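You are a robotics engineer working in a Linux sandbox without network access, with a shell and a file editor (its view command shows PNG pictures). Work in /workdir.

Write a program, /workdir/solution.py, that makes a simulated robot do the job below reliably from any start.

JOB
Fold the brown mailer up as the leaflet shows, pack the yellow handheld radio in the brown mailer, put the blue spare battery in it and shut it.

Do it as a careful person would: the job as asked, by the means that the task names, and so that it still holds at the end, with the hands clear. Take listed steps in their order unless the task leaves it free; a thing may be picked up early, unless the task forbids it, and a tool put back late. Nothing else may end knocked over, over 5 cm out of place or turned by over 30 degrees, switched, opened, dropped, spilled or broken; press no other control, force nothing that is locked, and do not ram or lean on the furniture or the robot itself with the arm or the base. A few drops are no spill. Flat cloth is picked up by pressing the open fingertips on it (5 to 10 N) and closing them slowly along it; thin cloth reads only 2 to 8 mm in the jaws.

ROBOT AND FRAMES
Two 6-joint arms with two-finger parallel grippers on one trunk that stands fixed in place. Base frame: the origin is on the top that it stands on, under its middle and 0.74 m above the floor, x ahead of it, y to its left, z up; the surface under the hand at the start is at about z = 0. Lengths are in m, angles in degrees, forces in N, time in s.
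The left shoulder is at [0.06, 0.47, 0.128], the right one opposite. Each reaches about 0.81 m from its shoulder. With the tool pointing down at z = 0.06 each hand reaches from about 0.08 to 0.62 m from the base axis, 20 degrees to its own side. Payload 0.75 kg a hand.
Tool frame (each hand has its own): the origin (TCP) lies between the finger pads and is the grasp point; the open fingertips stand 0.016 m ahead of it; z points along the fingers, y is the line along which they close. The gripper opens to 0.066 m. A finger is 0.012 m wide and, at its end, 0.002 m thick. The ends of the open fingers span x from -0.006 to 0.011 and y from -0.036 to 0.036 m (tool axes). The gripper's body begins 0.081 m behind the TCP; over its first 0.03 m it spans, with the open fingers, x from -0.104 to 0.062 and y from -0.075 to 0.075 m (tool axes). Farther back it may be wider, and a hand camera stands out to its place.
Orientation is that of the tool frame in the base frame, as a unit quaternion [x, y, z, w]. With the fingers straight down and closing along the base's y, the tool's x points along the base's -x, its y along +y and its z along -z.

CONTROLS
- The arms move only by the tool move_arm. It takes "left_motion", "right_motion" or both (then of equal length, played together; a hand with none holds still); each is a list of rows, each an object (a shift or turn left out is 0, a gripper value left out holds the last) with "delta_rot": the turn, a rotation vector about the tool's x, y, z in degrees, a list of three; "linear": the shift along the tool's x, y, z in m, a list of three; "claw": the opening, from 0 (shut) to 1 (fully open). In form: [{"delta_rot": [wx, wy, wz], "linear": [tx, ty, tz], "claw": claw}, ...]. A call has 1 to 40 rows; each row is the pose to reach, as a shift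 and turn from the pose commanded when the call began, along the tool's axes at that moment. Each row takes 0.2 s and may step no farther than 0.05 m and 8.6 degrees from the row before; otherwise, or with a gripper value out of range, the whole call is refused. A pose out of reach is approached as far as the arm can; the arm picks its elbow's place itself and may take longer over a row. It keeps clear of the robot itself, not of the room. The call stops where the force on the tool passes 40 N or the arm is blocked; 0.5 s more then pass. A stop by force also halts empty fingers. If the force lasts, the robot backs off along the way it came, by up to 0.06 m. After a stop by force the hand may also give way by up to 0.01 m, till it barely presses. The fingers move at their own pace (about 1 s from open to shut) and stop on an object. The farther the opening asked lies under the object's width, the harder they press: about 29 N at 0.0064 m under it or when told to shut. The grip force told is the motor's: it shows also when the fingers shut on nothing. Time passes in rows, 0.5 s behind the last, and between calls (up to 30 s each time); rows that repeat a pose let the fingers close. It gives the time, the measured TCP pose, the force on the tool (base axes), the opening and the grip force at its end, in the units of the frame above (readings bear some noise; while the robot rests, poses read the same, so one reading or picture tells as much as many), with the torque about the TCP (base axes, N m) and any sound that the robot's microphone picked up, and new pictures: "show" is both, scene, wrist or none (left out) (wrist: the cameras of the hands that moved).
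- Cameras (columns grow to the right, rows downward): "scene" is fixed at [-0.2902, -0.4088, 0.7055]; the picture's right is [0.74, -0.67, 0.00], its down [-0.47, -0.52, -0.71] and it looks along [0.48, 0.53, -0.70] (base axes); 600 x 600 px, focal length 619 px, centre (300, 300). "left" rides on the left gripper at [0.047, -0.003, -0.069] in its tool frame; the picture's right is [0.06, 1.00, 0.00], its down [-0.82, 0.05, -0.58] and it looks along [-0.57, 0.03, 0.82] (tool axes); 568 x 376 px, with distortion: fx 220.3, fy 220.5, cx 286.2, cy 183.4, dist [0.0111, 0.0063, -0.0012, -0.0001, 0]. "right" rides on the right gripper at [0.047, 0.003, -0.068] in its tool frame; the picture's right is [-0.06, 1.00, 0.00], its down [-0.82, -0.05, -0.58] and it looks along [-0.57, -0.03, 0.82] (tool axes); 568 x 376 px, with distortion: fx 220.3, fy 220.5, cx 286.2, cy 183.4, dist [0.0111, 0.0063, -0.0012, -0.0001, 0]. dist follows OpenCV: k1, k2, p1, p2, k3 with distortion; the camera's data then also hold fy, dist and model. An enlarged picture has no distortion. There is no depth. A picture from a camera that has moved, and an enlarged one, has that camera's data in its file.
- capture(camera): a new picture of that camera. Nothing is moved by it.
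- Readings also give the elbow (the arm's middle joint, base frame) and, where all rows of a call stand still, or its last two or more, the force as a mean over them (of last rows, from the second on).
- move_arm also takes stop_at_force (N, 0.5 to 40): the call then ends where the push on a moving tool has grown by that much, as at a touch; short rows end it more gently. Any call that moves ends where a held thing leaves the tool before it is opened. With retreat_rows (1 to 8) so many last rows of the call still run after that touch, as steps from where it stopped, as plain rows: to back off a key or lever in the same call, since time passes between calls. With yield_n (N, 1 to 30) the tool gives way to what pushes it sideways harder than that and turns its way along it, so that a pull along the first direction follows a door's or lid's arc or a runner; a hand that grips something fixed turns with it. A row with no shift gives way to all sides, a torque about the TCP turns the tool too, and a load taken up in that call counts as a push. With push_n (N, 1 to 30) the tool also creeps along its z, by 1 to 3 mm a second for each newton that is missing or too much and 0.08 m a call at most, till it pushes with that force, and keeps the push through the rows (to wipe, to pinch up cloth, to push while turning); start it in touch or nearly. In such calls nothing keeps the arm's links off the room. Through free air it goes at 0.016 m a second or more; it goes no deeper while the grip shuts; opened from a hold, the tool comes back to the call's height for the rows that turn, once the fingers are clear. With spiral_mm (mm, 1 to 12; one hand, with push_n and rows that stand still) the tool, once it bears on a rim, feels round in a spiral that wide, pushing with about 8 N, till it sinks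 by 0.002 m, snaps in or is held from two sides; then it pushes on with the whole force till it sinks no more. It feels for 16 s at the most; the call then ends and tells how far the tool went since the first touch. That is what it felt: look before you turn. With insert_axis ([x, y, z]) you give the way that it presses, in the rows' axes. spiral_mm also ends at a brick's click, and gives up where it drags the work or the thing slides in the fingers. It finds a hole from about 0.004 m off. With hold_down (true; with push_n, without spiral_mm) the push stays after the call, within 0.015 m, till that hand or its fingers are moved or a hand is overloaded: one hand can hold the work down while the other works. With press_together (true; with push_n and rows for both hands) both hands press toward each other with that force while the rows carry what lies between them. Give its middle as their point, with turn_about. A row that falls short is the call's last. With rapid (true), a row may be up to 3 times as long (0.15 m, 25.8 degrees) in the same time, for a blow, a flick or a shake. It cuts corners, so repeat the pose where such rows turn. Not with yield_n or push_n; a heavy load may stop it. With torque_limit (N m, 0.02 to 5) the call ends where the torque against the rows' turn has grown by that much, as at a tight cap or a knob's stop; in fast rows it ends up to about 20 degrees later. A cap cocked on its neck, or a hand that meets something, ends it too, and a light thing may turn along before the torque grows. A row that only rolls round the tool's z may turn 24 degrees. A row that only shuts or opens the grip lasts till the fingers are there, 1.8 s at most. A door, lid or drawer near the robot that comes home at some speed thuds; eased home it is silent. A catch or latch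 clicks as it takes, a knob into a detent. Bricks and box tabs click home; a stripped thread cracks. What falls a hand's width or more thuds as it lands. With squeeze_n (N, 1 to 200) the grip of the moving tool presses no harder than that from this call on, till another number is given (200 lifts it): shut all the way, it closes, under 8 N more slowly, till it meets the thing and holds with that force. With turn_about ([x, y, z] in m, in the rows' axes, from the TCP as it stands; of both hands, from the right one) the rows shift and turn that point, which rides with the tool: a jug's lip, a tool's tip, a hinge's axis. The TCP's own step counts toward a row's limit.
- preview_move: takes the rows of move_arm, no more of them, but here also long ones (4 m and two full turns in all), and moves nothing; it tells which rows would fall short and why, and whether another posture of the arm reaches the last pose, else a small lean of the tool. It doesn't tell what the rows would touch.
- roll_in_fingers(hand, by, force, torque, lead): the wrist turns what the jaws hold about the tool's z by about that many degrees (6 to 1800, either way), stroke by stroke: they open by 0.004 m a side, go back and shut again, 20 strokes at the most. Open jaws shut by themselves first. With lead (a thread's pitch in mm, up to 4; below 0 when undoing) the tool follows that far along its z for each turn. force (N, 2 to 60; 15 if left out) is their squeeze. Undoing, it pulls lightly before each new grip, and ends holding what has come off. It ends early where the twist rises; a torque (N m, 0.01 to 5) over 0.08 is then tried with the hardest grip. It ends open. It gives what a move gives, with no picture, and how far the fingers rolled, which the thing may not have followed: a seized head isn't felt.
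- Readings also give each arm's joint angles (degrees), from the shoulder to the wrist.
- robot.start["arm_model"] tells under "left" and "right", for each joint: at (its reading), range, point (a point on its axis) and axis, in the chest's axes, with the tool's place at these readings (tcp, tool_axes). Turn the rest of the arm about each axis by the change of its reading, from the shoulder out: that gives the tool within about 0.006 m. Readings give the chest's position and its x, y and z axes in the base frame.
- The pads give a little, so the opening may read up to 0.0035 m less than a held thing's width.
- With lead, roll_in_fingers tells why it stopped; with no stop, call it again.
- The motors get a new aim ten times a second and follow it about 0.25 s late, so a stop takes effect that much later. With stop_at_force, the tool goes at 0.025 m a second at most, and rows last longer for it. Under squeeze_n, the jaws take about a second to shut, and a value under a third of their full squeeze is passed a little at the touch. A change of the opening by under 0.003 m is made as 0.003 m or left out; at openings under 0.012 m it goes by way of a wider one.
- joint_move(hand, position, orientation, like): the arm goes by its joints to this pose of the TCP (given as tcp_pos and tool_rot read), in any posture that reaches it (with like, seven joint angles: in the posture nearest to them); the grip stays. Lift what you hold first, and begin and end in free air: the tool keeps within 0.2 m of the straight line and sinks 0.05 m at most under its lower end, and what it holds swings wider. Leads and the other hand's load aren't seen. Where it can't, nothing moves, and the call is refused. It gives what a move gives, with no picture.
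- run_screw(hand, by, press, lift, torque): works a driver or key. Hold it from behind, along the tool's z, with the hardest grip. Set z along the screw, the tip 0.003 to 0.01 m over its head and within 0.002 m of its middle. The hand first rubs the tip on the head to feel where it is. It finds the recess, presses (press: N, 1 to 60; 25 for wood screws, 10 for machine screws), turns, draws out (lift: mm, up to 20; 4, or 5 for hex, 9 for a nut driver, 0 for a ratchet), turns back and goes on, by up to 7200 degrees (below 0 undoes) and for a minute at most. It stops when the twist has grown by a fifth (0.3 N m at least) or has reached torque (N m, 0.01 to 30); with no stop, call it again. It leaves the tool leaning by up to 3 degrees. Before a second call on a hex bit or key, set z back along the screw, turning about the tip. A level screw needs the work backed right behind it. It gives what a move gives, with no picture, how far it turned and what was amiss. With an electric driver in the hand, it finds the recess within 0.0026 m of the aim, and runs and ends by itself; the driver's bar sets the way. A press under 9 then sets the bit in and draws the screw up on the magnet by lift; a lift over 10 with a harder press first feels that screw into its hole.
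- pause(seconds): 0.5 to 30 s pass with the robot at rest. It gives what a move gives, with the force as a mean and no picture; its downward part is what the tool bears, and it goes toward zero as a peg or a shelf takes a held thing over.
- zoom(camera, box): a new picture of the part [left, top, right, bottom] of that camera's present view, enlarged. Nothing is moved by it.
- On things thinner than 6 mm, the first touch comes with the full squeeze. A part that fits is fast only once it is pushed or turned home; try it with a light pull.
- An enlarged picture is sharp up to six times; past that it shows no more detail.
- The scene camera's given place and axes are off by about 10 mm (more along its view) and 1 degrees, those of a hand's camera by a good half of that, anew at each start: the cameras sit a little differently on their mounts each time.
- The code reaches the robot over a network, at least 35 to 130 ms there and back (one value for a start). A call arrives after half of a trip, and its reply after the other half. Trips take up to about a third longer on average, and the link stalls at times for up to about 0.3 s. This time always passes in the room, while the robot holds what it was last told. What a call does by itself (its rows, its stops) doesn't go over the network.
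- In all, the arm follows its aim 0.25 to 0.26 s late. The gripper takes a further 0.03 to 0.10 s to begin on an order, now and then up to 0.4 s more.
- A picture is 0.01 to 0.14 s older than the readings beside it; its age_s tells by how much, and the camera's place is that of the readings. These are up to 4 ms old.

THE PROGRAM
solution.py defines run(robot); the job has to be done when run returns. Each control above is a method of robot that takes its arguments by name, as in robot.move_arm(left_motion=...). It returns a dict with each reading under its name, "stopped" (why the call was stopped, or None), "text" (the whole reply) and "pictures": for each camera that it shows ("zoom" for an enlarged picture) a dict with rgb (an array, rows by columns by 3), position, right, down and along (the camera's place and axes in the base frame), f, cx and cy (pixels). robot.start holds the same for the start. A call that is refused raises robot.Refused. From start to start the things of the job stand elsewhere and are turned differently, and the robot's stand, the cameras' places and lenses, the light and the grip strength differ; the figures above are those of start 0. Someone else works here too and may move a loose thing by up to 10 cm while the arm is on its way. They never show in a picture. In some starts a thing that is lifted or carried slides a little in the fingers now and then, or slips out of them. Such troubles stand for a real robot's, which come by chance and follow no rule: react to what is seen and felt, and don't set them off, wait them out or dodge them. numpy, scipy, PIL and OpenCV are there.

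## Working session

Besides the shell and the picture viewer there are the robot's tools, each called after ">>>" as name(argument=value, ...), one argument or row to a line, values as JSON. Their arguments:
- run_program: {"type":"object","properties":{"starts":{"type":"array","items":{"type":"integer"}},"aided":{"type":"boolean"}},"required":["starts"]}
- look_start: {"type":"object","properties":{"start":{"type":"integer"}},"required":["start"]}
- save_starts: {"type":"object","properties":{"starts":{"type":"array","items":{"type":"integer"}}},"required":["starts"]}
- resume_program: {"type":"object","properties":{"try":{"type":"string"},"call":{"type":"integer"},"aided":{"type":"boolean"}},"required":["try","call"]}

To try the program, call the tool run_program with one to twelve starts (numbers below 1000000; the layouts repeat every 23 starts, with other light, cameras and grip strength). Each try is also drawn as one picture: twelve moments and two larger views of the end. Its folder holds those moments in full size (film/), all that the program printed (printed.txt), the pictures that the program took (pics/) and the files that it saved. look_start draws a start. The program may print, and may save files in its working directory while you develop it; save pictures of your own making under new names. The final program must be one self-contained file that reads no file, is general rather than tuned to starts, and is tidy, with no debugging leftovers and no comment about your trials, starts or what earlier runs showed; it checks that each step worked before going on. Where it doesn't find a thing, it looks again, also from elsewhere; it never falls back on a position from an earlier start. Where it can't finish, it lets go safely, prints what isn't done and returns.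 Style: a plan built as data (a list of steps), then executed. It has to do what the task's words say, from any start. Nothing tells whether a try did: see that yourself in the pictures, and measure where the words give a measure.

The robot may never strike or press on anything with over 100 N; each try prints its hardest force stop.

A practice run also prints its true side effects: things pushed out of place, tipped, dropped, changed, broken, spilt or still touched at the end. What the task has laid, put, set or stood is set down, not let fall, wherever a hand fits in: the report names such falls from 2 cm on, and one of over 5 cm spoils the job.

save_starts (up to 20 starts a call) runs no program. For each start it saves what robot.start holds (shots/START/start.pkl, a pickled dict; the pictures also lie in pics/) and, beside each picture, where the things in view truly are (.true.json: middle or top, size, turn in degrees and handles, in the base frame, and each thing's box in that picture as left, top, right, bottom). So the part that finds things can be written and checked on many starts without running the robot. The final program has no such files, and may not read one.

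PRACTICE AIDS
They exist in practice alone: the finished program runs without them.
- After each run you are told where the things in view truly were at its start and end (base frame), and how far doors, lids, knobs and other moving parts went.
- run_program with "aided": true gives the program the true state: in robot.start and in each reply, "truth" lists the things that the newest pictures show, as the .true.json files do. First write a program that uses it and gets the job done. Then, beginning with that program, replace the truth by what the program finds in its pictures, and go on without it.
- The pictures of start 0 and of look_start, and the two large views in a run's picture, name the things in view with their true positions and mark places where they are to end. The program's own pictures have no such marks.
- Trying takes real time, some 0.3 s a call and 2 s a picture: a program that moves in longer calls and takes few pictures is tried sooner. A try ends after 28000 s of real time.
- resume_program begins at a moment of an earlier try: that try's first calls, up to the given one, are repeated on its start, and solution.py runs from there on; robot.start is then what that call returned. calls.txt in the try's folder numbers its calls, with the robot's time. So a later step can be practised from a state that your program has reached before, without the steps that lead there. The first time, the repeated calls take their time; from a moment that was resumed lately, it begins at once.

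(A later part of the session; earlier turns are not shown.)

```bash
cd /workdir && cat src/60_shut.py src/70_pack.py src/80_plan.py; cat dev/build.py dev/devtools.py
```

```text
# ---------------------------------------------------------------- the lid

class Closer(Folder):
    """The moves that fold the lid's flaps and shut it."""

    TUCK_GRIPS = {"left": (35, 20), "right": (54, 38)}

    def lid_spot(self, rise, along, v=0.0, tuck=0.0, radius=0.0, off=0.0):
        """A point along the lid and, at this fold of the tuck flap, along the flap and off its outer face."""
        way = lambda angle: vec(cos(angle), 0, sin(angle))
        hinge = Hinge(HALF_U, v, 0).at(self.mailer["back"], WALL)
        return hinge + along * way(rise) + radius * way(rise + tuck) + off * way(rise + tuck - 90)

    def note_lid(self, rise, tuck):
        self.mailer["lid"], self.mailer["tuck"] = rise - self.mailer["back"], tuck

    def pinch_tuck(self, hand, rise, tuck=0.0, weight=0.0, grip=None):
        """The fingers on both faces of the tuck flap, reaching in over its corner and pushing toward the lid's hinge."""
        side, (v, slant) = SIDE[hand], grip or self.TUCK_GRIPS[hand]
        force = -weight * vec(cos(rise), 0, sin(rise))
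        return self.tip(self.lid_spot(rise, LID, side * v, tuck, 22), 180, rise + tuck - 90, -side * slant, -side, 0, 0, force)

    def stand_lid(self, hand, place):
        """Hold the lid upright by its tuck flap with this hand, and free the other."""
        mailer, other = self.mailer, OTHER[hand]
        if self.arms[hand].held == "tuck":
            return
        if hand == "left":
            self.stand_lid("right", place)
        else:
            self.bring("left", place, 30)
            self.retire("right")
        self.take(hand, "tuck", lambda: self.pinch_tuck(hand, mailer.rise, mailer["tuck"]), 0.7)
        paths = {hand: [self.pinch_tuck(hand, rise) for rise in np.linspace(mailer.rise, 88, 4)] + [self.pinch_tuck(hand, 88, 0, 8)]}
        if self.arms[other].held == "tuck":
            paths[other] = [self.pinch_tuck(other, 88)]
        self.note_lid(88, 0)
        self.rig.move(paths, rest=1)
        self.release(other)

    def fold_wing(self, hand, place):
        """Sweep the wing on this hand's side in."""
        side, name, mailer = SIDE[hand], f"{hand} wing", self.mailer

        def finger(angle, force=0.0, spare=0):
            inward = vec(-sin(mailer.rise), 0, cos(mailer.rise))
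            way, normal = side * cos(angle) * EY + sin(angle) * inward, side * sin(angle) * EY - cos(angle) * inward
            off, tilt = np.interp(angle, (0, 45, 90, 160), (12, 12, 7, 6)), np.interp(angle, (0, 90, 150), (-8, 0, 16))
            spot = self.lid_spot(mailer.rise, 58, side * WING_V) + 41 * way + (off + spare) * normal
            return self.tip(spot, 180, tilt, -side * 30, -side, force=-force * normal)

        self.stand_lid(OTHER[hand], place)
        first = finger(0, spare=12)
        self.rig.swing({hand: [finger(60, spare=40).back(50), first.back(60)]})
        mailer[name] = 160
        self.rig.move({hand: [first] + [finger(angle, 2) for angle in np.linspace(8, 160, 8)]}, speed=80, rest=1)
        self.rig.call("pause", seconds=3)
        mailer[name] = 92
        self.rig.move({hand: [finger(angle) for angle in (135, 110, 75)] + [finger(75).back(60)]}, speed=120, rest=1)

    def fold_tuck(self, place):
        """Lay the lid back while the pinched tuck flap stays upright."""
        rig, middle = self.rig, (14, 13)
        self.stand_lid("left", place)
        self.hold_front("right", 15, 14)
        first, second = self.pinch_tuck("left", 88), self.pinch_tuck("left", 70, grip=middle)
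        self.note_lid(70, 0)
        rig.move({"left": [first, first.but(claw=0.2), second.but(claw=0.2), second]}, rest=2)
        for steps in (((52, 25), (35, 55), (24, 85), (20, 108)), ((30, 85), (42, 58))):
            self.note_lid(*steps[-1])
            rig.move({"left": [self.pinch_tuck("left", *step, grip=middle) for step in steps]}, rest=3)
        self.release("left")
        self.note_lid(57, 44)
        self.retire("left")

    def set_box(self, place):
        """Turn the box so that the right hand is before it and the left hand behind it."""
        self.hold_front("right", 15, 14)
        self.rig.swing({"left": [self.aside("left")]})
        self.slide("right", place)
        self.retire(*HANDS)

    def push_tuck(self, rise, tuck, tilt, claw, force=0.0, way=None, spare=0.0):
        """The front finger on the outer face of the tuck flap, pushing square to it or in the given direction."""
        way = rise + tuck + 90 if way is None else way
        spot = self.lid_spot(rise, LID, 0, tuck, 34, 2.5 + spare)
        return self.tip(spot, 180, tilt, 0, -1, claw, 1, force * vec(cos(way), 0, sin(way)))

    def tip_lid(self):
        """Bring the lid forward over the box by bearing down on its tuck flap with the left hand."""
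        mailer, rig = self.mailer, self.rig
        rise, tuck = mailer.rise, mailer["tuck"]
        first = self.push_tuck(rise, tuck, -18, 0, spare=12)
        rig.swing({"left": [first.back(50).but(20 * EZ), first.back(35)], "right": [self.aside("right")]})
        steps = [(rise, tuck, -18, 0, 1)] + [step for step in (
            (62, 56, -18, 0, 2), (75, 64, -15, 0, 3), (95, 70, -15, 0, 3.5), (115, 70, -15, 0, 3.5), (132, 66, -15, 0, 3.5))
            if step[0] > rise]
        self.note_lid(132, 66)
        rig.move({"left": [first] + [self.push_tuck(*step) for step in steps]}, speed=80, rest=1)
        self.note_lid(97, 55)
        last = self.push_tuck(95, 40, -25, 0)
        rig.move({"left": [self.push_tuck(115, 55, -15, 0), last, last.but(mailer.R @ vec(50, 0, 30))]}, speed=150)
        self.retire(*HANDS)

    def shut_lid(self):
        """With the left hand behind the box, curl the tuck flap in with one finger and press the lid home with the other."""
        mailer, rig = self.mailer, self.rig
        rise, tuck, behind = mailer.rise, mailer["tuck"], mailer.R @ EX
        stop = self.tip((HALF_U + 3, 0, 48), 180, -38)
        first = self.push_tuck(rise, tuck, 10, 0.68, spare=10)
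        rig.swing({"left": [stop.but(20 * behind).back(110), stop.but(20 * behind).back(20)]})
        rig.swing({"right": [first.back(60).but(mailer.R @ vec(-60, 0, 0)), first.back(25)]})
        rig.move({"left": [stop.but(8 * behind), stop], "right": [first]}, speed=60, rest=1)
        steps = [(rise, tuck, 10, 1)] + [(max(rise, least), *rest) for least, *rest in (
            (116, 64, 14, 3), (127, 82, 18, 5), (132, 100, 22, 7), (138, 116, 24, 8), (147, 118, 24, 8), (156, 112, 24, 8))]
        ways = [self.push_tuck(rise, tuck, tilt, 0.68, force, rise + 175) for rise, tuck, tilt, force in steps]
        self.note_lid(156, 112)
        rig.move({"right": ways, "left": [stop.but(force=-0.6 * max(0, way.force @ behind) * behind) for way in ways]},
                 speed=50, rest=1)
        ways = [self.tip(self.lid_spot(rise, 62, off=2), 180, tilt, 0, -1, 1, -1, -weight * EZ)
                for rise, tilt, weight in ((159, 18, 5), (170, 8, 8), (180, 0, 10), (180, 0, 16))]
        self.note_lid(180, 90)
        rig.move({"right": ways, "left": [stop]}, speed=50, rest=3)
        self.leave(HANDS, 60)
        self.retire(*HANDS)


# ---------------------------------------------------------------- packing

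class Packer(Closer):
    """The moves that lay things in the box with the right hand, each on the one before."""

    LOOKOUTS = ((150, -240), (250, -200), (120, -130), (60, -300), (260, -340))

    def __init__(self, robot):
        super().__init__(robot)
        self.stack = {}                 # the things in the box and their places, from the floor up
        self.source = None              # the way point at which the load was picked up
        self.stilt = 0.0                # how far the fingertips are above the load's underside
        self.ahead = 1                  # 1 if the load's head points the way of the camera, else -1

    def astride(self, place, z, claw=None, weight=0.0):
        """The fingertips at this height on both sides of a thing, the camera at its end away from the left arm."""
        camera = place[2] % 180 - 180
        return Way(vec(*place[:2], z + TIP), axes(-EZ, heading(camera - 90)), claw, -weight * EZ)

    def over_box(self, u, v, z, claw=None, weight=0.0):
        return self.astride(np.r_[self.mailer.at(u, v, 0)[:2], self.mailer.place[2] - 90], z, claw, weight)

    def level(self):
        return CARD + sum(item.size[2] for item in self.stack)

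    def sight(self, item, way, reach):
        """The place of a thing and the height that it lies on, as seen from a way point, or None."""
        self.rig.swing({"right": [way]}, rest=2)
        view = self.view("right")
        place = item.find(view, BOARD, way.p, reach)
        if place is None:
            return None
        floor = 0.0 if item.on_table(view, place) else BOARD
        place = item.find(view, floor, place, 15)
        return None if place is None else (place, floor)

    def seek(self, item):
        """Look for a thing from one place after another, then close in on it till it lies still under the hand."""
        for spot in self.LOOKOUTS:
            seen = self.sight(item, self.astride((*spot, -90), 230, 1), 190)
            for height in (120, 55, 55, 55):
                if seen is None:
                    break
                before, floor = seen
                seen = self.sight(item, self.astride(before, floor + height, 1), 120)
                if seen and height < 100 and np.hypot(*(seen[0] - before)[:2]) < 8:
                    return seen
        raise Failed(f"the {item.name} is nowhere to be seen")

    def pick(self, item):
        rig, arm = self.rig, self.arms["right"]
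        place, floor = self.seek(item)
        z = floor + item.size[2] - 12
        rig.move({"right": [self.astride(place, z + 22, 1)]}, rest=1)
        rig.settle(["right"])
        rig.move({"right": [self.astride(place, z, 1), self.astride(place, z, 0.5)]}, speed=50, rest=3)
        self.pinched("right", item.name, item.size[1])
        self.source, self.stilt = arm.goal, arm.point(arm.goal.at)[2] - floor
        self.ahead = np.sign(heading(place[2]) @ arm.goal.R[:, 0])
        rig.move({"right": [self.astride(place, 85 + self.stilt)]}, speed=150)

    def set_down(self, way, weight=3):
        """Lower the load on to what is under it and open the fingers just enough."""
        rig, arm = self.rig, self.arms["right"]
        rig.move({"right": [way.but(8 * EZ), way.but(force=-weight * EZ)]}, speed=50, rest=2)
        if arm.miss()[2] > 10:
            raise Failed(f"the {arm.held} has met something on its way down")
        opened = way.but(claw=(arm.width + 6) / OPENING)
        arm.hold()
        rig.move({"right": [opened, opened, opened.but(40 * EZ)]})

    def pack(self, item):
        rig, mailer = self.rig, self.mailer
        rig.swing({"left": [self.aside("left")]})
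        if not self.arms["right"].held:
            self.pick(item)
        v = self.ahead * item.head / 2
        for place in self.stack.values():
            v = mailer.local(vec(*place[:2], 0))[1]
        rig.move({"right": [self.over_box(u, v, self.stilt + z) for u, z in ((-110, 85), (-8, 85), (0, 72))]}, speed=150, rest=1)
        rig.settle(["right"])
        self.set_down(self.over_box(0, v, self.level() + self.stilt))

    def packed(self, item):
        """Whether a thing is seen lying in the box, clear of where the lid's flaps go in."""
        mailer, rig = self.mailer, self.rig
        if self.arms["right"].held:
            return False
        rig.move({"right": [self.over_box(-15, 0, 115, 1)]}, speed=150, rest=2)
        place = item.find(self.view("right"), self.level(), mailer.place, 70)
        rig.move({"right": [self.over_box(-110, 0, 130)]}, speed=200)
        if place is None:
            return False
        length, width = item.size[:2] / 2
        corners = item.laid(place, 0, np.array([(a, b) for a in (-length, length + item.head) for b in (-width, width)]))
        if any(abs(u) > HALF_U - 8 or abs(v) > WING_V - 2 for u, v, _ in map(mailer.local, corners)):
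            return False
        self.stack[item] = place
        return True

    def finish(self):
        """Put back what is still held and bring both hands clear."""
        self.withdraw()
        if self.arms["right"].held:
            self.rig.swing({"right": [self.source.but(60 * EZ)]})
            self.set_down(self.source)
        self.rig.swing({hand: [self.aside(hand)] for hand in HANDS}, rest=1)


# ---------------------------------------------------------------- the plan

# Where the mailer is slid for each stage, so that both hands reach their parts of it: x, y and turn of its floor.
FOR_FRONT, FOR_BACK = vec(155, 145, -42), vec(165, 180, -15)
FOR_FIRST_EAR, FOR_EARS = vec(215, 138, 0), vec(220, 128, -15)
FOR_RIGHT_SIDE, FOR_LEFT_SIDE = vec(220, 138, -10), vec(225, 15, 12)
FOR_FLAPS, FOR_PACKING = vec(185, 0, 0), vec(200, 5, 70)

# Each step names a method of Packer with its arguments, and another that tells whether it has worked.
Step = namedtuple("Step", "name action check")
PLAN = [
    Step("find the blank", ("calibrate",), ("calibrated",)),
    Step("lay the blank ready", ("drag", FOR_FRONT), ("placed", FOR_FRONT)),
    Step("raise the front wall", ("raise_front",), ("folded", {"front": 74})),
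    Step("lift the lid", ("lift_lid", FOR_FRONT), ("folded", {"lid": 24})),
    Step("raise the back wall", ("raise_back", FOR_BACK), ("folded", {"back": 60})),
    Step("fold the right front ear in", ("fold_front_ear", "right", FOR_FIRST_EAR), ("folded", {"right front ear": 74})),
    Step("fold the right back ear in", ("fold_back_ear", "right", FOR_EARS), ("folded", {"right back ear": 74})),
    Step("fold the left front ear in", ("fold_front_ear", "left", FOR_EARS), ("folded", {"left front ear": 74})),
    Step("fold the left back ear in", ("fold_back_ear", "left", FOR_EARS), ("folded", {"left back ear": 74})),
    Step("lift the right side", ("lift_side", "right", FOR_RIGHT_SIDE), ("folded", {"right outer": 20, "right spine": -20})),
    Step("roll the right side over and lock it", ("lock_side", "right"), ("locked", "right")),
    Step("lift the left side", ("lift_side", "left", FOR_LEFT_SIDE), ("folded", {"left outer": 20, "left spine": -20})),
    Step("roll the left side over and lock it", ("lock_side", "left"), ("locked", "left")),
    Step("fold the left wing in", ("fold_wing", "left", FOR_FLAPS), ("folded", {"left wing": 78})),
    Step("fold the right wing in", ("fold_wing", "right", FOR_FLAPS), ("folded", {"right wing": 78})),
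    Step("fold the tuck flap", ("fold_tuck", FOR_FLAPS), ("folded", {"tuck": 28})),
    Step("turn the box for packing", ("set_box", FOR_PACKING), ("placed", FOR_PACKING)),
    Step("pack the radio", ("pack", RADIO), ("packed", RADIO)),
    Step("put the spare battery in", ("pack", BATTERY), ("packed", BATTERY)),
    Step("bring the lid over", ("tip_lid",), ("folded", {"lid": -5, "tuck": 0})),
    Step("shut the mailer", ("shut_lid",), ("folded", {"lid": 84, "tuck": 0})),
]
ATTEMPTS = 4


def carry_out(packer, step):
    """Try a step till its check holds. After a failure the hands are got clear and the mailer is looked at afresh."""
    do = lambda method, *arguments: getattr(packer, method)(*arguments)
    for attempt in range(ATTEMPTS):
        try:
            if attempt:
                packer.recover()
                if do(*step.check):
                    return True
            do(*step.action)
            if do(*step.check):
                return True
            raise Failed("it is not seen to have worked")
        except Failed as failure:
            print(f"Trouble with the step '{step.name}': {failure}.")
    return False


def run(robot):
    packer, left = Packer(robot), list(PLAN)
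    while left and carry_out(packer, left[0]):
        left.pop(0)
    try:
        packer.finish()
    except Failed as failure:
        print(f"The hands could not be brought clear: {failure}.")
    print("Not done: " + "; ".join(step.name for step in left) + "." if left else "The mailer is folded, packed and shut.")
#!/usr/bin/env python3
"""build.py [final] [exp.py] [checkpoint.pkl] [stop=N]"""
import sys,glob,base64,zlib,pickle
src=''.join(open(f).read() for f in sorted(glob.glob('/workdir/src/[0-8]*.py')))
A=sys.argv[1:]
if 'final' not in A:
    src+=open('/workdir/dev/devtools.py').read()+'\nSTATE=None\n'
    for a in A:
        if a.endswith('.pkl'):
            raw=open(a,'rb').read(); print('resume: try',a.split('/')[-2],'call',pickle.loads(raw)[0])
            src+='\nSTATE=%r\n'%base64.b64encode(zlib.compress(raw)).decode()
        if a.startswith('stop='): src+='\nSTOP=%s\n'%a[5:]
        if a.endswith('.py'): src+=open(a).read()
compile(src,'solution.py','exec')
open('/workdir/solution.py','w').write(src)

# ---- development only
import pickle, base64, zlib, time, builtins, inspect, sys
np.set_printoptions(precision=0,suppress=True,linewidth=250)
_LOG=[None]; DRY=False
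def log(*a):
    if DRY or 'NOLOG' in globals(): return builtins.print(*a)
    if _LOG[0] is None: _LOG[0]=open('log.txt','a',buffering=1)
    builtins.print(*a,file=_LOG[0])
def print(*a):
    log('##',*a)
    if not DRY: builtins.print(*a)
class Dev:
    n=0; t=0; T={}; cell=None; pics=0; looks=[]; last={}; reply=None
_call=Rig.call
def _devcall(self,control,**a):
    r=_call(self,control,**a); Dev.n+=1; Dev.t=r.get('time_s',Dev.t)
    if 'left_tcp_pos' in r: Dev.reply=r
    if control=='capture': Dev.pics+=1
    for t in r.get('truth',[]) or []:
        t['n']=Dev.n; Dev.T[t['name'].replace('brown mailer ','')]=t
    extra=[l[:150] for l in r['text'].split('\n') if l and not l.startswith(('time_s','left_','right_','chest','left joints','right joints','stops so far'))]
    if extra and control in('move_arm','joint_move'): log('   !!',Dev.n,extra)
    return r
Rig.call=_devcall
def short(k): return k.replace('left ','L').replace('right ','R').replace(' wall','').replace(' flap','').replace('lid wing','wing').replace('back ear','be').replace('front ear','fe').replace('wall ','').replace('spine','top')
def truth(every=False):
    o=[]
    for k,t in sorted(Dev.T.items()):
        if 'now' in t: v=round(t['now']); s=f"{short(k)}={v}"; ch=abs(v-Dev.last.get(k,0))>=2
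        elif k in('brown mailer','yellow handheld radio','blue spare battery'):
            v=np.array([*(1e3*np.array(t['centre'])),t['yaw']+90*(k[1]=='r'),t['tilt']]).round(); s=k.split()[-1][:3]+str(v.astype(int).tolist()).replace(' ',''); ch=np.abs(v-Dev.last.get(k,v+9)).max()>=2
        else: continue
        if ch or (every and np.any(v)): o.append(s); Dev.last[k]=v
    return ' '.join(o)
def who(skip=('move','swing','<module>','<lambda>','w','carry_out','look','folded','_look')):
    f=sys._getframe(2); o=[]
    while f and len(o)<2:
        if f.f_code.co_name not in skip: o.append(f.f_code.co_name)
        f=f.f_back
    return '<'.join(o).replace('<run','')
def state(hs):
    c=Dev.cell; o=''
    for h in hs:
        a=c.arms[h]; F=c.mailer.R.T@np.array(Dev.reply[h+'_contact_force']); i=lambda v:','.join(str(int(round(x))) for x in v)
        o+=f" {h[0]}[{i(c.mailer.local(a.point(a.goal.at)))}]e[{i(c.mailer.R.T@a.miss())}]F[{i(F)}]w{a.width:.0f}"
    return o
def logged(name):
    g=getattr(Rig,name)
    def w(self,paths,*a,**k):
        try: return g(self,paths,*a,**k)
        finally:
            if not DRY and Dev.reply: log(f"{Dev.n} {who()}{'~'*(name=='swing')}{state(paths)} > {truth()}")
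    setattr(Rig,name,w)
logged('move'); logged('swing')
_view=Cell.view; VIEWS=[]
def view(self,camera):
    v=_view(self,camera); VIEWS.append((Dev.n,camera,v.lens,v.camera())); return v
Cell.view=view
_fit=fit; _E=[]
def fit(*a,**k): _E[:]=_fit(*a,**k); return list(_E)
_search=Outline.search; _S=['']
def search(self,panels):
    b=self.best; r=_search(self,panels); _S[0]=f" OUTLINE+{self.best-b:.0f}" if r else ''; _S.append(panels); del _S[1:-1]; return r
Outline.search=search
_lk=Cell.look
def _look(self,*panels):
    m=self.mailer; was=m.place.copy(),m.folds.copy(); VIEWS.clear(); _lk(self,*panels); P=_S[-1]
    log(f"{Dev.n} LOOK {who()} {was[0]}->{m.place}",' '.join(f"{short(n)}={m[n]:.0f}" for n in P),'/'.join(f"{e.agreeing().sum()}:{e.expected}" for e in _E)+_S[0],'>',truth())
    Dev.looks.append(dict(n=Dev.n,who=who(),views=list(VIEWS),was=was,now=(m.place.copy(),m.folds.copy()),panels=P,fast=set(self.fast),truth={k:dict(t) for k,t in Dev.T.items()}))
Cell.look=_look
_find=Item.find
def find(self,view,floor,middle,reach):
    r=_find(self,view,floor,middle,reach); log(f"{Dev.n} FIND {self.name} {floor} {r} {self.score:.2f} > {truth()}")
    Dev.looks.append(dict(n=Dev.n,who='find',views=VIEWS[-1:],args=(self.name,floor,np.array(middle),reach),now=r,truth={k:dict(t) for k,t in Dev.T.items()})); return r
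Item.find=find
def flat(o):
    if isinstance(o,Item): return '@item:'+o.name
    if type(o).__module__==Rig.__module__: return ('@obj',type(o).__name__,flat(o.__dict__))
    if isinstance(o,dict): return {flat(k):flat(v) for k,v in o.items()}
    if isinstance(o,list): return [flat(v) for v in o]
    return o
def unflat(o):
    if isinstance(o,str) and o.startswith('@item:'): return globals()[o[6:].upper()]
    if isinstance(o,tuple) and len(o)==3 and isinstance(o[0],str) and o[0]=='@obj':
        x=object.__new__(globals()[o[1]]); x.__dict__.update(unflat(o[2])); return x
    if isinstance(o,dict): return {unflat(k):unflat(v) for k,v in o.items()}
    if isinstance(o,list): return [unflat(v) for v in o]
    return o
def checkpoint(index,obj):
    rig=obj.rig; rb=rig.robot; rig.robot=None
    open(f'ck_{index}.pkl','wb').write(pickle.dumps((Dev.n,flat(obj),index))); rig.robot=rb
_co=carry_out
def carry_out(c,step):
    i=[s.name for s in PLAN].index(step.name)
    if not DRY: checkpoint(i,c)
    log(f"== {i} {step.name} call {Dev.n} t {Dev.t:.0f} > {truth(True) if i in(5,9,13,17) else ''}")
    if i>=STOP: return False
    r=_co(c,step)
    if i==0: log('calib',c.mailer.place,'/'.join(f"{e.agreeing().sum()}:{e.expected}" for e in _E),*[a.zero.round(1).tolist() for a in c.arms.values()])
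    return r
def restore(robot):
    n,o,*i=pickle.loads(zlib.decompress(base64.b64decode(STATE))); o=unflat(o); o.rig.robot=robot; o.arms=o.rig.arms; Dev.n=n; Dev.cell=o
    return o,(i or [0])[0]
_P=Packer; STOP=99
def run(robot):
    if STATE: c,i=restore(robot)
    else: c,i=_P(robot),0
    Dev.cell=c; left=PLAN[i:]
    try:
        while left and carry_out(c,left[0]): left.pop(0)
        if not DRY: log('== end call',Dev.n,'t',Dev.t,truth(True))
        if STOP==99: c.finish()
        print('LEFT',len(left))
    finally:
        if not DRY: pickle.dump(Dev.looks,open('looks.pkl','wb'))
```

```bash
cd /workdir && for s in 0 21 18 3; do echo "=== $s"; awk '/^== 1 /,/^== 4 /' runs/052_start$s/log.txt | cut -c1-230 | head -58; done
```

```text
=== 0
== 1 lay the blank ready call 29 t 56 > 
30 approach<drag~ l[84,101,16]e[0,0,0]F[0,0,2]w0 r[87,-104,17]e[0,-1,2]F[1,-4,0]w0 > 
31 drag l[84,100,4]e[-1,0,0]F[0,1,11]w0 r[86,-99,7]e[1,1,4]F[3,-10,14]w0 > 
32 drag l[82,101,4]e[-3,1,0]F[-10,2,10]w0 r[86,-98,8]e[1,2,4]F[0,1,9]w0 > mai[154,146,2,-39,0]
33 leave<drag l[87,99,72]e[1,-1,-1]F[1,0,-2]w0 r[100,-121,66]e[-1,1,-2]F[-2,4,-1]w0 > 
34 retire<drag~ l[-56,149,170]e[-1,-1,0]F[3,-2,1]w66 r[140,-75,172]e[-1,2,2]F[2,-5,-1]w66 > 
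37 LOOK placed [154. 146. -41.]->[151. 146. -39.] front=1 back=-0 lid=1 354:499/324:411/413:517 > 
== 2 raise the front wall call 37 t 68 > 
38 bear_down<scoop_front~ r[41,-10,19]e[-1,0,3]F[3,-5,0]w0 > 
39 bear_down<scoop_front r[36,-3,5]e[0,2,1]F[4,-5,10]w0 > 
40 bear_down<scoop_front r[36,-3,4]e[0,2,0]F[3,-4,17]w0 > 
41 approach<crack~ l[-129,23,12]e[0,1,0]F[0,-1,2]w66 > 
42 crack<scoop_front l[-119,23,1]e[1,1,1]F[-16,4,8]w66 r[36,-3,4]e[0,2,0]F[5,-1,17]w0 > 
43 crack<scoop_front l[-99,24,41]e[8,2,0]F[0,0,-2]w66 > mai[157,146,2,-40,0] front=6
44 scoop_front<raise_front l[-133,23,34]e[1,1,1]F[1,-2,0]w66 r[35,-3,4]e[0,2,0]F[2,-2,16]w0 > 
46 LOOK scoop_front<raise_front [151. 145. -39.]->[152. 148. -40.] front=5 back=1 lid=-1 108:236/288:516 > 
47 scoop_front<raise_front l[-62,24,25]e[-2,-1,0]F[-6,2,0]w21 > front=71
48 lean_front<scoop_front l[-56,24,26]e[2,-1,1]F[6,-3,0]w2 > front=77
49 release<scoop_front r[72,-29,74]e[0,1,-4]F[-3,7,-1]w0 > 
50 raise_front~ r[260,-41,84]e[0,-1,4]F[0,-6,1]w66 > 
51 lean_front<raise_front l[-35,23,18]e[-1,-2,3]F[-6,1,8]w2 > front=139 Lfe=-4 Rfe=-4
53 lean_front<raise_front l[-52,24,26]e[0,-1,0]F[3,-1,9]w2 > mai[156,148,2,-41,0] front=95 Lfe=-1 Rfe=-1
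55 LOOK run<_run_code [152. 148. -40.]->[153. 149. -40.] front=95 back=-1 lid=1 155:280/314:413 > 
== 3 lift the lid call 55 t 100 > 
56 lean_front<lift_lid l[-43,22,23]e[0,-3,0]F[-2,-1,12]w2 > front=118
57 approach<crack~ r[291,-26,16]e[-1,-1,3]F[0,0,1]w66 > 
60 crack<lift_lid r[281,-26,1]e[-1,-1,1]F[10,-5,8]w66 l[-43,22,23]e[0,-3,0]F[-3,-2,10]w2 > 
61 crack<lift_lid r[278,-26,41]e[1,-1,-6]F[7,-1,-2]w66 > back=5 front=120 lid=6 tuck=2
62 lift_lid r[116,-26,156]e[-4,-1,-7]F[3,-5,-1]w66 l[-54,24,25]e[-4,-1,0]F[2,-3,12]w2 > back=0 mai[153,153,2,-41,0] front=101 lid=1
63 lift_lid r[275,-25,128]e[3,0,-1]F[0,-1,1]w66 > tuck=0
65 LOOK run<_run_code [152. 149. -40.]->[149. 154. -40.] front=100 back=-1 lid=2 113:259/309:410 OUTLINE+3492 > 
## Trouble with the step 'lift the lid': it is not seen to have worked.
68 withdraw<recover l[-37,23,94]e[0,0,-1]F[0,0,-3]w24 > mai[160,147,2,-41,0] front=82
69 withdraw<recover r[259,-36,199]e[-1,0,-4]F[0,1,-2]w66 > 
70 withdraw<recover~ l[-34,22,224]e[0,0,0]F[0,1,-3]w24 > 
71 withdraw<recover~ r[275,-117,222]e[0,0,-2]F[-1,5,2]w66 > 
72 recover~ l[-67,71,236]e[0,0,1]F[1,-1,2]w66 r[85,-111,233]e[-2,0,-2]F[-2,7,2]w66 > 
75 LOOK recover [149. 154. -40.]->[156. 147. -41.] front=79 back=-0 lid=2 286:338/328:403/411:505 > 
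76 retire<recover~ l[-58,150,169]e[1,1,-1]F[1,0,2]w66 r[139,-77,171]e[0,0,1]F[0,0,2]w66 > 
79 LOOK run<_run_code [156. 147. -41.]->[156. 147. -41.] front=79 back=-0 lid=2 295:470/320:407/402:505 > 
80 take<hold_front~ l[-78,26,122]e[-1,1,-2]F[0,1,2]w33 > 
83 LOOK take<hold_front [156. 147. -41.]->[156. 147. -41.] front=79 back=-1 lid=2 72:286/322:410/401:505 > 
84 take<hold_front l[-69,25,75]e[-1,0,1]F[0,0,2]w33 > 
85 take<hold_front l[-59,27,24]e[-1,2,-1]F[-1,0,2]w2 > mai[159,149,2,-41,0] front=79
86 lean_front<hold_front l[-57,27,24]e[-1,2,-1]F[-4,4,13]w2 > front=86
87 lean_front<lift_lid l[-45,27,22]e[-2,2,-1]F[-5,2,9]w2 > front=119
88 approach<crack~ r[290,-24,15]e[-1,1,3]F[1,2,1]w66 > 
91 crack<lift_lid r[279,-26,1]e[-3,-1,1]F[10,-4,7]w66 l[-45,27,21]e[-2,2,-1]F[-7,3,7]w2 > 
92 crack<lift_lid r[276,-27,44]e[1,-2,-5]F[7,-2,-2]w66 > back=4 lid=10 tuck=2
93 lift_lid r[126,-24,156]e[6,1,-6]F[5,-6,-1]w66 l[-55,28,24]e[-5,3,-1]F[-1,0,11]w2 > back=16 mai[152,155,18,-42,18] Louter=2 lid=40
94 lift_lid r[275,-26,128]e[2,-1,-1]F[-1,2,2]w66 > back=0 mai[154,153,2,-41,0] front=101 Louter=0 lid=12
96 LOOK run<_run_code [154. 149. -41.]->[151. 154. -41.] front=100 back=-0 lid=12 113:260/313:401 > 
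## Trouble with the step 'lift the lid': it is not seen to have worked.
99 withdraw<recover l[-37,25,92]e[-1,0,-1]F[-1,0,-2]w23 > mai[161,148,2,-42,1] front=82
100 withdraw<recover r[259,-37,199]e[-1,0,-3]F[0,0,-3]w66 > 
101 withdraw<recover~ l[-33,25,222]e[0,0,-2]F[0,1,-2]w23 > 
102 withdraw<recover~ r[274,-113,224]e[-1,1,0]F[-1,6,2]w66 > 
103 recover~ l[-68,69,236]e[0,0,1]F[2,-1,2]w66 r[87,-111,233]e[-2,-1,-2]F[-1,3,0]w66 > 
=== 21
== 1 lay the blank ready call 29 t 54 > 
30 approach<drag~ l[86,99,15]e[1,-1,0]F[1,-2,2]w0 r[86,-105,16]e[0,0,1]F[-2,-5,0]w0 > 
31 drag l[85,99,4]e[0,-1,1]F[0,2,14]w0 r[85,-99,6]e[0,1,3]F[-1,-9,13]w0 > 
32 drag l[83,102,5]e[-2,2,1]F[-9,0,12]w0 r[96,-93,6]e[11,7,2]F[7,-4,10]w0 > mai[161,131,2,-30,0]
33 leave<drag l[84,99,70]e[-2,1,-3]F[0,0,-2]w0 r[91,-123,65]e[1,1,-4]F[-2,4,-1]w0 > 
34 retire<drag~ l[-49,149,171]e[2,-2,1]F[3,-1,2]w66 r[136,-87,170]e[2,-1,0]F[2,-5,-3]w66 > 
37 LOOK placed [157. 141. -38.]->[156. 129. -32.] front=-2 back=-1 lid=2 320:495/299:391/385:517 > 
== 2 raise the front wall call 37 t 66 > 
38 bear_down<scoop_front~ r[43,-9,21]e[0,0,5]F[1,-5,1]w0 > 
39 bear_down<scoop_front r[38,-4,3]e[2,1,-1]F[1,-2,6]w0 > 
40 bear_down<scoop_front r[38,-4,3]e[2,1,0]F[2,-1,19]w0 > 
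41 approach<crack~ l[-130,22,14]e[-1,0,2]F[0,0,2]w66 > 
44 crack<scoop_front l[-119,22,1]e[0,0,0]F[-17,6,4]w66 r[39,-4,2]e[3,1,-1]F[6,-5,18]w0 > 
45 crack<scoop_front l[-97,25,42]e[10,3,1]F[0,0,-2]w66 > mai[163,132,2,-32,0] front=9
46 scoop_front<raise_front l[-131,20,35]e[3,-2,1]F[2,-4,-1]w66 r[40,-3,3]e[4,2,0]F[3,-6,19]w0 > 
48 LOOK scoop_front<raise_front [156. 129. -32.]->[159. 130. -33.] front=8 back=-1 lid=0 104:237/263:516 > 
49 scoop_front<raise_front l[-62,23,25]e[-2,-2,0]F[-8,3,2]w21 > front=77
50 lean_front<scoop_front l[-59,23,25]e[-1,-2,0]F[1,-4,0]w2 > front=80
51 release<scoop_front r[69,-29,71]e[0,1,-6]F[-1,5,-1]w0 > 
52 raise_front~ r[262,-41,84]e[2,-1,4]F[0,-6,-1]w66 > 
53 lean_front<raise_front l[-33,24,18]e[1,-1,3]F[-7,4,8]w3 > mai[166,131,2,-33,0] front=139 Lfe=-4 Rfe=-4
55 lean_front<raise_front l[-49,24,26]e[3,-1,0]F[4,-3,6]w2 > front=95 Lfe=-1 Rfe=-1
57 LOOK run<_run_code [159. 130. -33.]->[162. 128. -33.] front=95 back=-1 lid=1 160:275/305:427 > 
== 3 lift the lid call 57 t 100 > 
58 lean_front<lift_lid l[-44,23,23]e[-1,-2,1]F[-6,3,10]w2 > front=120
59 slide<lift_lid l[-39,24,23]e[4,-1,1]F[6,-3,8]w2 > mai[163,145,2,-41,0] front=117
60 approach<crack~ r[290,-27,18]e[-2,-2,5]F[0,0,2]w66 > 
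63 crack<lift_lid r[285,-24,2]e[3,1,2]F[11,-5,10]w66 l[-40,25,23]e[3,0,0]F[-1,-1,5]w2 > mai[163,147,2,-42,0]
64 crack<lift_lid r[274,-25,38]e[-2,0,-8]F[6,0,-3]w66 > back=4 mai[160,150,2,-42,0] front=120 lid=6 tuck=2
65 lift_lid r[118,-25,153]e[-2,0,-10]F[2,-6,-1]w66 l[-51,26,25]e[-1,1,0]F[0,-1,10]w2 > back=0 mai[162,149,2,-41,0] front=103 lid=1
66 lift_lid r[278,-22,127]e[5,3,-3]F[-1,-1,1]w66 > tuck=0
68 LOOK run<_run_code [157. 143. -42.]->[157. 147. -42.] front=100 back=-4 lid=9 90:260/265:424 > 
## Trouble with the step 'lift the lid': it is not seen to have worked.
71 withdraw<recover l[-36,23,93]e[0,1,-1]F[-2,-1,-3]w24 > mai[170,142,2,-42,0] front=81
72 withdraw<recover r[258,-34,197]e[-2,0,-4]F[-1,1,-2]w66 > 
73 withdraw<recover~ l[-32,25,221]e[1,2,-3]F[0,0,-2]w24 > 
74 withdraw<recover~ r[274,-108,221]e[-1,2,-3]F[-1,5,2]w66 > 
75 recover~ l[-69,68,236]e[0,0,1]F[2,-2,2]w66 r[83,-104,233]e[-3,0,-2]F[-3,3,2]w66 > 
78 LOOK recover [157. 147. -42.]->[165. 139. -43.] front=79 back=-0 lid=1 284:339/339:410/374:508 > 
79 retire<recover~ l[-68,141,170]e[1,1,0]F[1,-1,1]w66 r[135,-79,170]e[0,0,0]F[0,0,2]w66 > 
82 LOOK run<_run_code [165. 139. -43.]->[166. 139. -43.] front=79 back=-1 lid=2 305:377/302:407/384:507 > 
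83 take<hold_front~ l[-79,25,125]e[-2,0,2]F[0,0,2]w33 > 
86 LOOK take<hold_front [166. 139. -43.]->[166. 139. -43.] front=79 back=-1 lid=2 99:266/301:407/378:507 > 
87 take<hold_front l[-69,25,76]e[-2,0,2]F[1,0,1]w33 > 
88 take<hold_front l[-59,27,24]e[-1,2,-1]F[0,0,1]w2 > 
89 lean_front<hold_front l[-57,27,25]e[-1,2,-1]F[-5,3,13]w2 > front=86
90 lean_front<lift_lid l[-44,27,22]e[-1,2,0]F[-4,3,11]w2 > front=119
91 slide<lift_lid l[-41,26,23]e[1,1,0]F[6,0,6]w2 > mai[161,145,2,-42,0]
92 approach<crack~ r[292,-25,15]e[0,0,2]F[0,1,1]w66 > 
95 crack<lift_lid r[281,-23,2]e[-1,2,2]F[10,-1,7]w66 l[-44,26,23]e[-2,1,0]F[-3,1,2]w2 > mai[158,148,2,-42,0]
96 crack<lift_lid r[273,-27,45]e[-3,-2,-3]F[7,0,-2]w66 > back=5 mai[155,150,2,-42,0] lid=8 tuck=2
97 lift_lid r[122,-25,160]e[2,0,-2]F[5,-6,0]w66 l[-56,26,24]e[-6,1,-1]F[-1,0,12]w2 > back=10 mai[152,153,14,-42,13] front=115 Louter=2 lid=58 Router=2
98 lift_lid r[272,-24,132]e[-1,1,3]F[0,0,2]w66 > back=-1 mai[154,151,2,-42,0] front=102 Louter=0 lid=22 Router=0
100 LOOK run<_run_code [154. 146. -42.]->[149. 149. -43.] front=100 back=0 lid=21 125:259/298:406 > 
## Trouble with the step 'lift the lid': it is not seen to have worked.
103 withdraw<recover l[-38,27,91]e[0,0,-2]F[-1,0,-2]w23 > mai[162,145,2,-43,0] front=81
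104 withdraw<recover r[254,-29,202]e[-3,1,-4]F[0,1,-3]w66 > 
105 withdraw<recover~ l[-33,26,224]e[2,-1,0]F[0,0,-1]w23 > 
=== 18
== 1 lay the blank ready call 30 t 55 > 
31 approach<drag~ l[86,100,13]e[1,0,-3]F[1,-1,1]w0 r[99,-113,17]e[15,-8,2]F[-2,-5,0]w0 > 
32 drag l[86,100,5]e[1,0,1]F[-1,5,26]w0 r[100,-108,7]e[15,-8,3]F[-3,-13,15]w0 > 
   !! 33 ['stopped in row 3 (left hand): the force on the tool passed its limit at 42 N (the readings are from after the stop); the commanded pose is now the mea']
33 drag l[-33,106,5]e[-118,6,1]F[3,-1,1]w0 r[118,-35,9]e[33,65,5]F[2,-4,1]w0 > mai[107,146,2,1,0]
## Trouble with the step 'lay the blank ready': a move was stopped: stopped in row 3 (left hand): the force on the tool passed its limit at 42 N (the readings are from after the stop); the commanded pose is now the measured one.
36 withdraw<recover l[-33,108,75]e[1,0,0]F[-1,-1,-3]w24 > mai[112,148,2,-1,0]
37 withdraw<recover r[134,-53,74]e[-2,1,0]F[-2,5,-1]w24 > 
38 withdraw<recover~ l[-33,108,222]e[1,0,-2]F[-1,1,-2]w24 > 
39 withdraw<recover~ r[170,-135,222]e[-4,0,-2]F[1,0,-2]w24 > 
40 recover~ l[-69,67,236]e[0,-1,1]F[2,1,2]w66 r[83,-102,233]e[-1,0,-2]F[-4,6,2]w66 > 
43 LOOK recover [155. 145. -42.]->[122. 146.  -0.] front=-1 back=0 lid=0 325:361/329:359/283:517 OUTLINE+141234 > 
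44 retire<recover~ l[88,152,170]e[1,1,0]F[0,-2,2]w66 r[90,-149,171]e[1,0,1]F[0,0,3]w66 > 
47 LOOK placed [122. 146.  -0.]->[123. 147.  -0.] front=-0 back=-0 lid=1 363:469/337:469/336:517 > 
48 approach<drag~ l[86,102,16]e[1,2,1]F[1,-1,1]w0 r[88,-106,15]e[3,-1,0]F[-1,-5,0]w0 > 
49 drag l[85,102,5]e[0,2,1]F[0,1,15]w0 r[88,-100,7]e[3,0,4]F[0,-5,11]w0 > 
50 drag l[82,106,4]e[-3,6,1]F[-10,4,18]w0 r[95,-93,7]e[10,7,3]F[1,5,8]w0 > mai[145,144,2,-34,0]
51 leave<drag l[86,96,69]e[0,1,-5]F[-1,0,-3]w0 r[89,-126,66]e[-2,1,-2]F[-2,4,-1]w0 > mai[144,143,2,-36,0]
52 retire<drag~ l[-51,148,172]e[1,-2,2]F[3,-1,2]w66 r[130,-86,172]e[-3,0,2]F[2,-6,-2]w66 > 
55 LOOK placed [158. 144. -38.]->[154. 142. -35.] front=0 back=-0 lid=0 342:497/338:424/352:517 > 
== 2 raise the front wall call 55 t 90 > 
56 bear_down<scoop_front~ r[43,-10,21]e[1,-1,5]F[2,-6,0]w0 > 
57 bear_down<scoop_front r[37,-5,4]e[1,0,0]F[3,-7,9]w0 > mai[144,146,2,-36,0]
58 bear_down<scoop_front r[37,-4,4]e[1,1,0]F[4,-7,18]w0 > 
59 approach<crack~ l[-134,24,15]e[-5,2,2]F[1,-1,1]w66 > 
62 crack<scoop_front l[-123,21,1]e[-3,-1,0]F[-26,8,18]w66 r[36,-3,4]e[0,2,0]F[6,-2,17]w0 > mai[144,148,2,-36,0]
63 crack<scoop_front l[-105,23,37]e[1,1,-3]F[-11,2,-2]w66 > mai[148,147,2,-37,0] front=34
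64 scoop_front<raise_front l[-128,20,33]e[5,-2,-1]F[4,-3,0]w66 r[41,-2,4]e[2,3,0]F[1,-3,16]w0 > front=11
66 LOOK scoop_front<raise_front [152. 144. -35.]->[158. 146. -36.] front=8 back=1 lid=-1 89:239/355:516 > 
67 scoop_front<raise_front l[-61,22,23]e[-1,-3,-2]F[-9,3,2]w20 > front=78
68 lean_front<scoop_front l[-57,22,23]e[1,-3,-2]F[1,-4,0]w2 > front=80
69 release<scoop_front r[68,-31,74]e[-3,2,-3]F[-2,7,-2]w0 > mai[150,146,2,-37,0]
70 raise_front~ r[260,-41,83]e[0,-1,3]F[1,-7,-1]w66 > 
71 lean_front<raise_front l[-34,22,16]e[1,-3,1]F[-9,1,15]w2 > mai[152,145,2,-37,0] front=140 Lfe=-5 Rfe=-5
73 lean_front<raise_front l[-48,23,24]e[4,-2,-2]F[1,-1,11]w2 > front=96 Lfe=-1 Rfe=-1
75 LOOK run<_run_code [158. 146. -36.]->[163. 144. -37.] front=97 back=-0 lid=1 151:297/350:544 > 
== 3 lift the lid call 75 t 123 > 
76 lean_front<lift_lid l[-44,21,20]e[-1,-4,-2]F[-9,1,18]w2 > front=122
77 slide<lift_lid l[-37,23,21]e[6,-2,-2]F[-1,-1,14]w2 > mai[154,143,2,-40,0] front=119
78 approach<crack~ r[295,-22,17]e[3,3,4]F[0,2,1]w66 > 
80 crack<lift_lid r[272,-24,4]e[-11,1,3]F[8,-3,11]w66 l[-37,23,20]e[6,-2,-2]F[-3,1,14]w2 > 
81 crack<lift_lid r[243,-32,39]e[-33,-7,-7]F[0,0,-3]w66 > 
82 lift_lid r[113,-33,153]e[-7,-8,-10]F[2,-5,-1]w66 l[-41,25,23]e[9,0,-2]F[6,-1,8]w2 > mai[148,149,2,-42,0] front=99
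83 lift_lid r[271,-28,126]e[-2,-3,-4]F[0,2,1]w66 > 
85 LOOK run<_run_code [147. 152. -42.]->[158. 148. -42.] front=65 back=-0 lid=0 152:278/264:411 OUTLINE+19573 > 
## Trouble with the step 'lift the lid': it is not seen to have worked.
88 withdraw<recover l[-41,22,89]e[0,0,-4]F[0,0,-3]w23 > mai[153,144,2,-42,0] front=82
89 withdraw<recover r[238,-42,198]e[-2,0,-2]F[0,0,-2]w66 > 
90 withdraw<recover~ l[-40,23,224]e[-2,1,0]F[0,1,-2]w23 > 
91 withdraw<recover~ r[257,-110,224]e[1,4,0]F[-1,6,2]w66 > 
92 recover~ l[-69,68,236]e[0,-1,1]F[2,0,1]w66 r[87,-107,233]e[1,-2,-2]F[-2,4,2]w66 > 
95 LOOK recover [158. 148. -42.]->[163. 142. -42.] front=80 back=-0 lid=0 271:341/353:411/288:508 > 
96 retire<recover~ l[-65,143,169]e[2,1,-1]F[0,-1,2]w66 r[136,-79,173]e[1,0,3]F[0,0,2]w66 > 
99 LOOK run<_run_code [163. 142. -42.]->[164. 143. -42.] front=80 back=-1 lid=1 260:381/328:421/338:508 > 
100 take<hold_front~ l[-74,25,121]e[2,0,-2]F[0,-1,2]w33 > 
103 LOOK take<hold_front [164. 143. -42.]->[164. 143. -42.] front=80 back=-1 lid=1 98:284/331:424/344:508 > 
104 take<hold_front l[-66,24,74]e[0,-1,0]F[1,0,2]w33 > 
105 take<hold_front l[-60,26,25]e[-1,1,0]F[0,0,4]w2 > front=80
=== 3
== 1 lay the blank ready call 29 t 54 > 
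30 approach<drag~ l[84,100,19]e[-1,-1,4]F[0,-1,2]w0 r[85,-106,20]e[2,-1,5]F[-4,-4,0]w0 > 
31 drag l[84,100,5]e[-1,0,1]F[0,1,13]w0 r[86,-102,8]e[1,-2,5]F[-7,-8,10]w0 > 
32 drag l[84,109,5]e[-1,9,2]F[-8,6,13]w0 r[94,-93,8]e[9,7,4]F[2,2,7]w0 > mai[160,139,2,-30,0]
33 leave<drag l[85,92,70]e[1,-1,-3]F[-1,-2,-2]w0 r[90,-130,65]e[-2,-2,-3]F[-2,4,-2]w0 > 
34 retire<drag~ l[-55,145,169]e[1,-2,-1]F[3,-1,2]w66 r[133,-86,172]e[0,-1,2]F[1,-4,0]w66 > 
37 LOOK placed [160. 146. -39.]->[158. 136. -31.] front=0 back=-0 lid=1 341:492/325:412/449:517 > 
== 2 raise the front wall call 37 t 68 > 
38 bear_down<scoop_front~ r[42,-10,22]e[-1,-1,5]F[0,-6,1]w0 > 
39 bear_down<scoop_front r[37,-5,5]e[1,0,2]F[2,-7,9]w0 > 
40 bear_down<scoop_front r[37,-5,5]e[1,0,0]F[1,-4,14]w0 > 
41 approach<crack~ l[-132,22,15]e[-3,0,2]F[0,0,1]w66 > 
44 crack<scoop_front l[-119,23,3]e[1,1,2]F[-19,5,12]w66 r[37,-5,5]e[1,0,0]F[7,-4,16]w0 > 
45 crack<scoop_front l[-106,28,36]e[0,6,-5]F[-9,2,-4]w66 > mai[164,138,2,-32,0] front=31
46 scoop_front<raise_front l[-129,23,33]e[5,1,0]F[4,-4,-1]w66 r[38,-4,5]e[3,1,0]F[2,0,15]w0 > front=9
48 LOOK scoop_front<raise_front [159. 135. -31.]->[163. 136. -32.] front=9 back=0 lid=-0 116:243/346:517 > 
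49 scoop_front<raise_front l[-63,25,24]e[-2,0,-1]F[-7,3,0]w20 > front=73
50 lean_front<scoop_front l[-57,24,24]e[2,-1,-1]F[3,-3,0]w2 > front=79
51 release<scoop_front r[66,-29,74]e[-1,0,-4]F[-2,6,-1]w0 > 
52 raise_front~ r[257,-41,83]e[-3,-1,3]F[-1,-6,-1]w66 > 
53 lean_front<raise_front l[-34,24,18]e[0,-1,3]F[-8,2,13]w2 > mai[167,137,2,-32,0] front=140 Lfe=-5 Rfe=-5
55 lean_front<raise_front l[-49,23,25]e[3,-2,0]F[3,-3,10]w2 > front=95 Lfe=-1 Rfe=-1
57 LOOK run<_run_code [163. 136. -32.]->[166. 135. -32.] front=86 back=-0 lid=0 168:290/369:548 > 
== 3 lift the lid call 57 t 101 > 
58 lean_front<lift_lid l[-43,23,23]e[-1,-2,0]F[-3,2,14]w2 > front=119
59 slide<lift_lid l[-37,25,23]e[6,0,0]F[7,-4,10]w2 > mai[164,145,2,-40,0] front=117
60 approach<crack~ r[293,-25,17]e[1,0,5]F[0,0,2]w66 > 
62 crack<lift_lid r[286,-25,2]e[3,0,1]F[13,-5,8]w66 l[-40,28,23]e[2,3,0]F[-1,1,9]w2 > mai[162,149,2,-41,0]
63 crack<lift_lid r[276,-25,38]e[0,0,-8]F[7,-1,-3]w66 > back=4 mai[160,152,2,-41,0] front=119 lid=6 tuck=2
64 lift_lid r[114,-27,169]e[-6,-2,6]F[3,-8,8]w66 l[-53,28,25]e[-3,3,-1]F[-3,1,15]w2 > back=0 front=102 lid=88 tuck=9
65 lift_lid r[271,-24,127]e[-2,1,-2]F[-1,0,1]w66 > lid=39 tuck=1
67 LOOK run<_run_code [157. 143. -42.]->[159. 151. -40.] front=93 back=1 lid=38 110:275/372:540 > 
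== 4 raise the back wall call 67 t 116 > 
```

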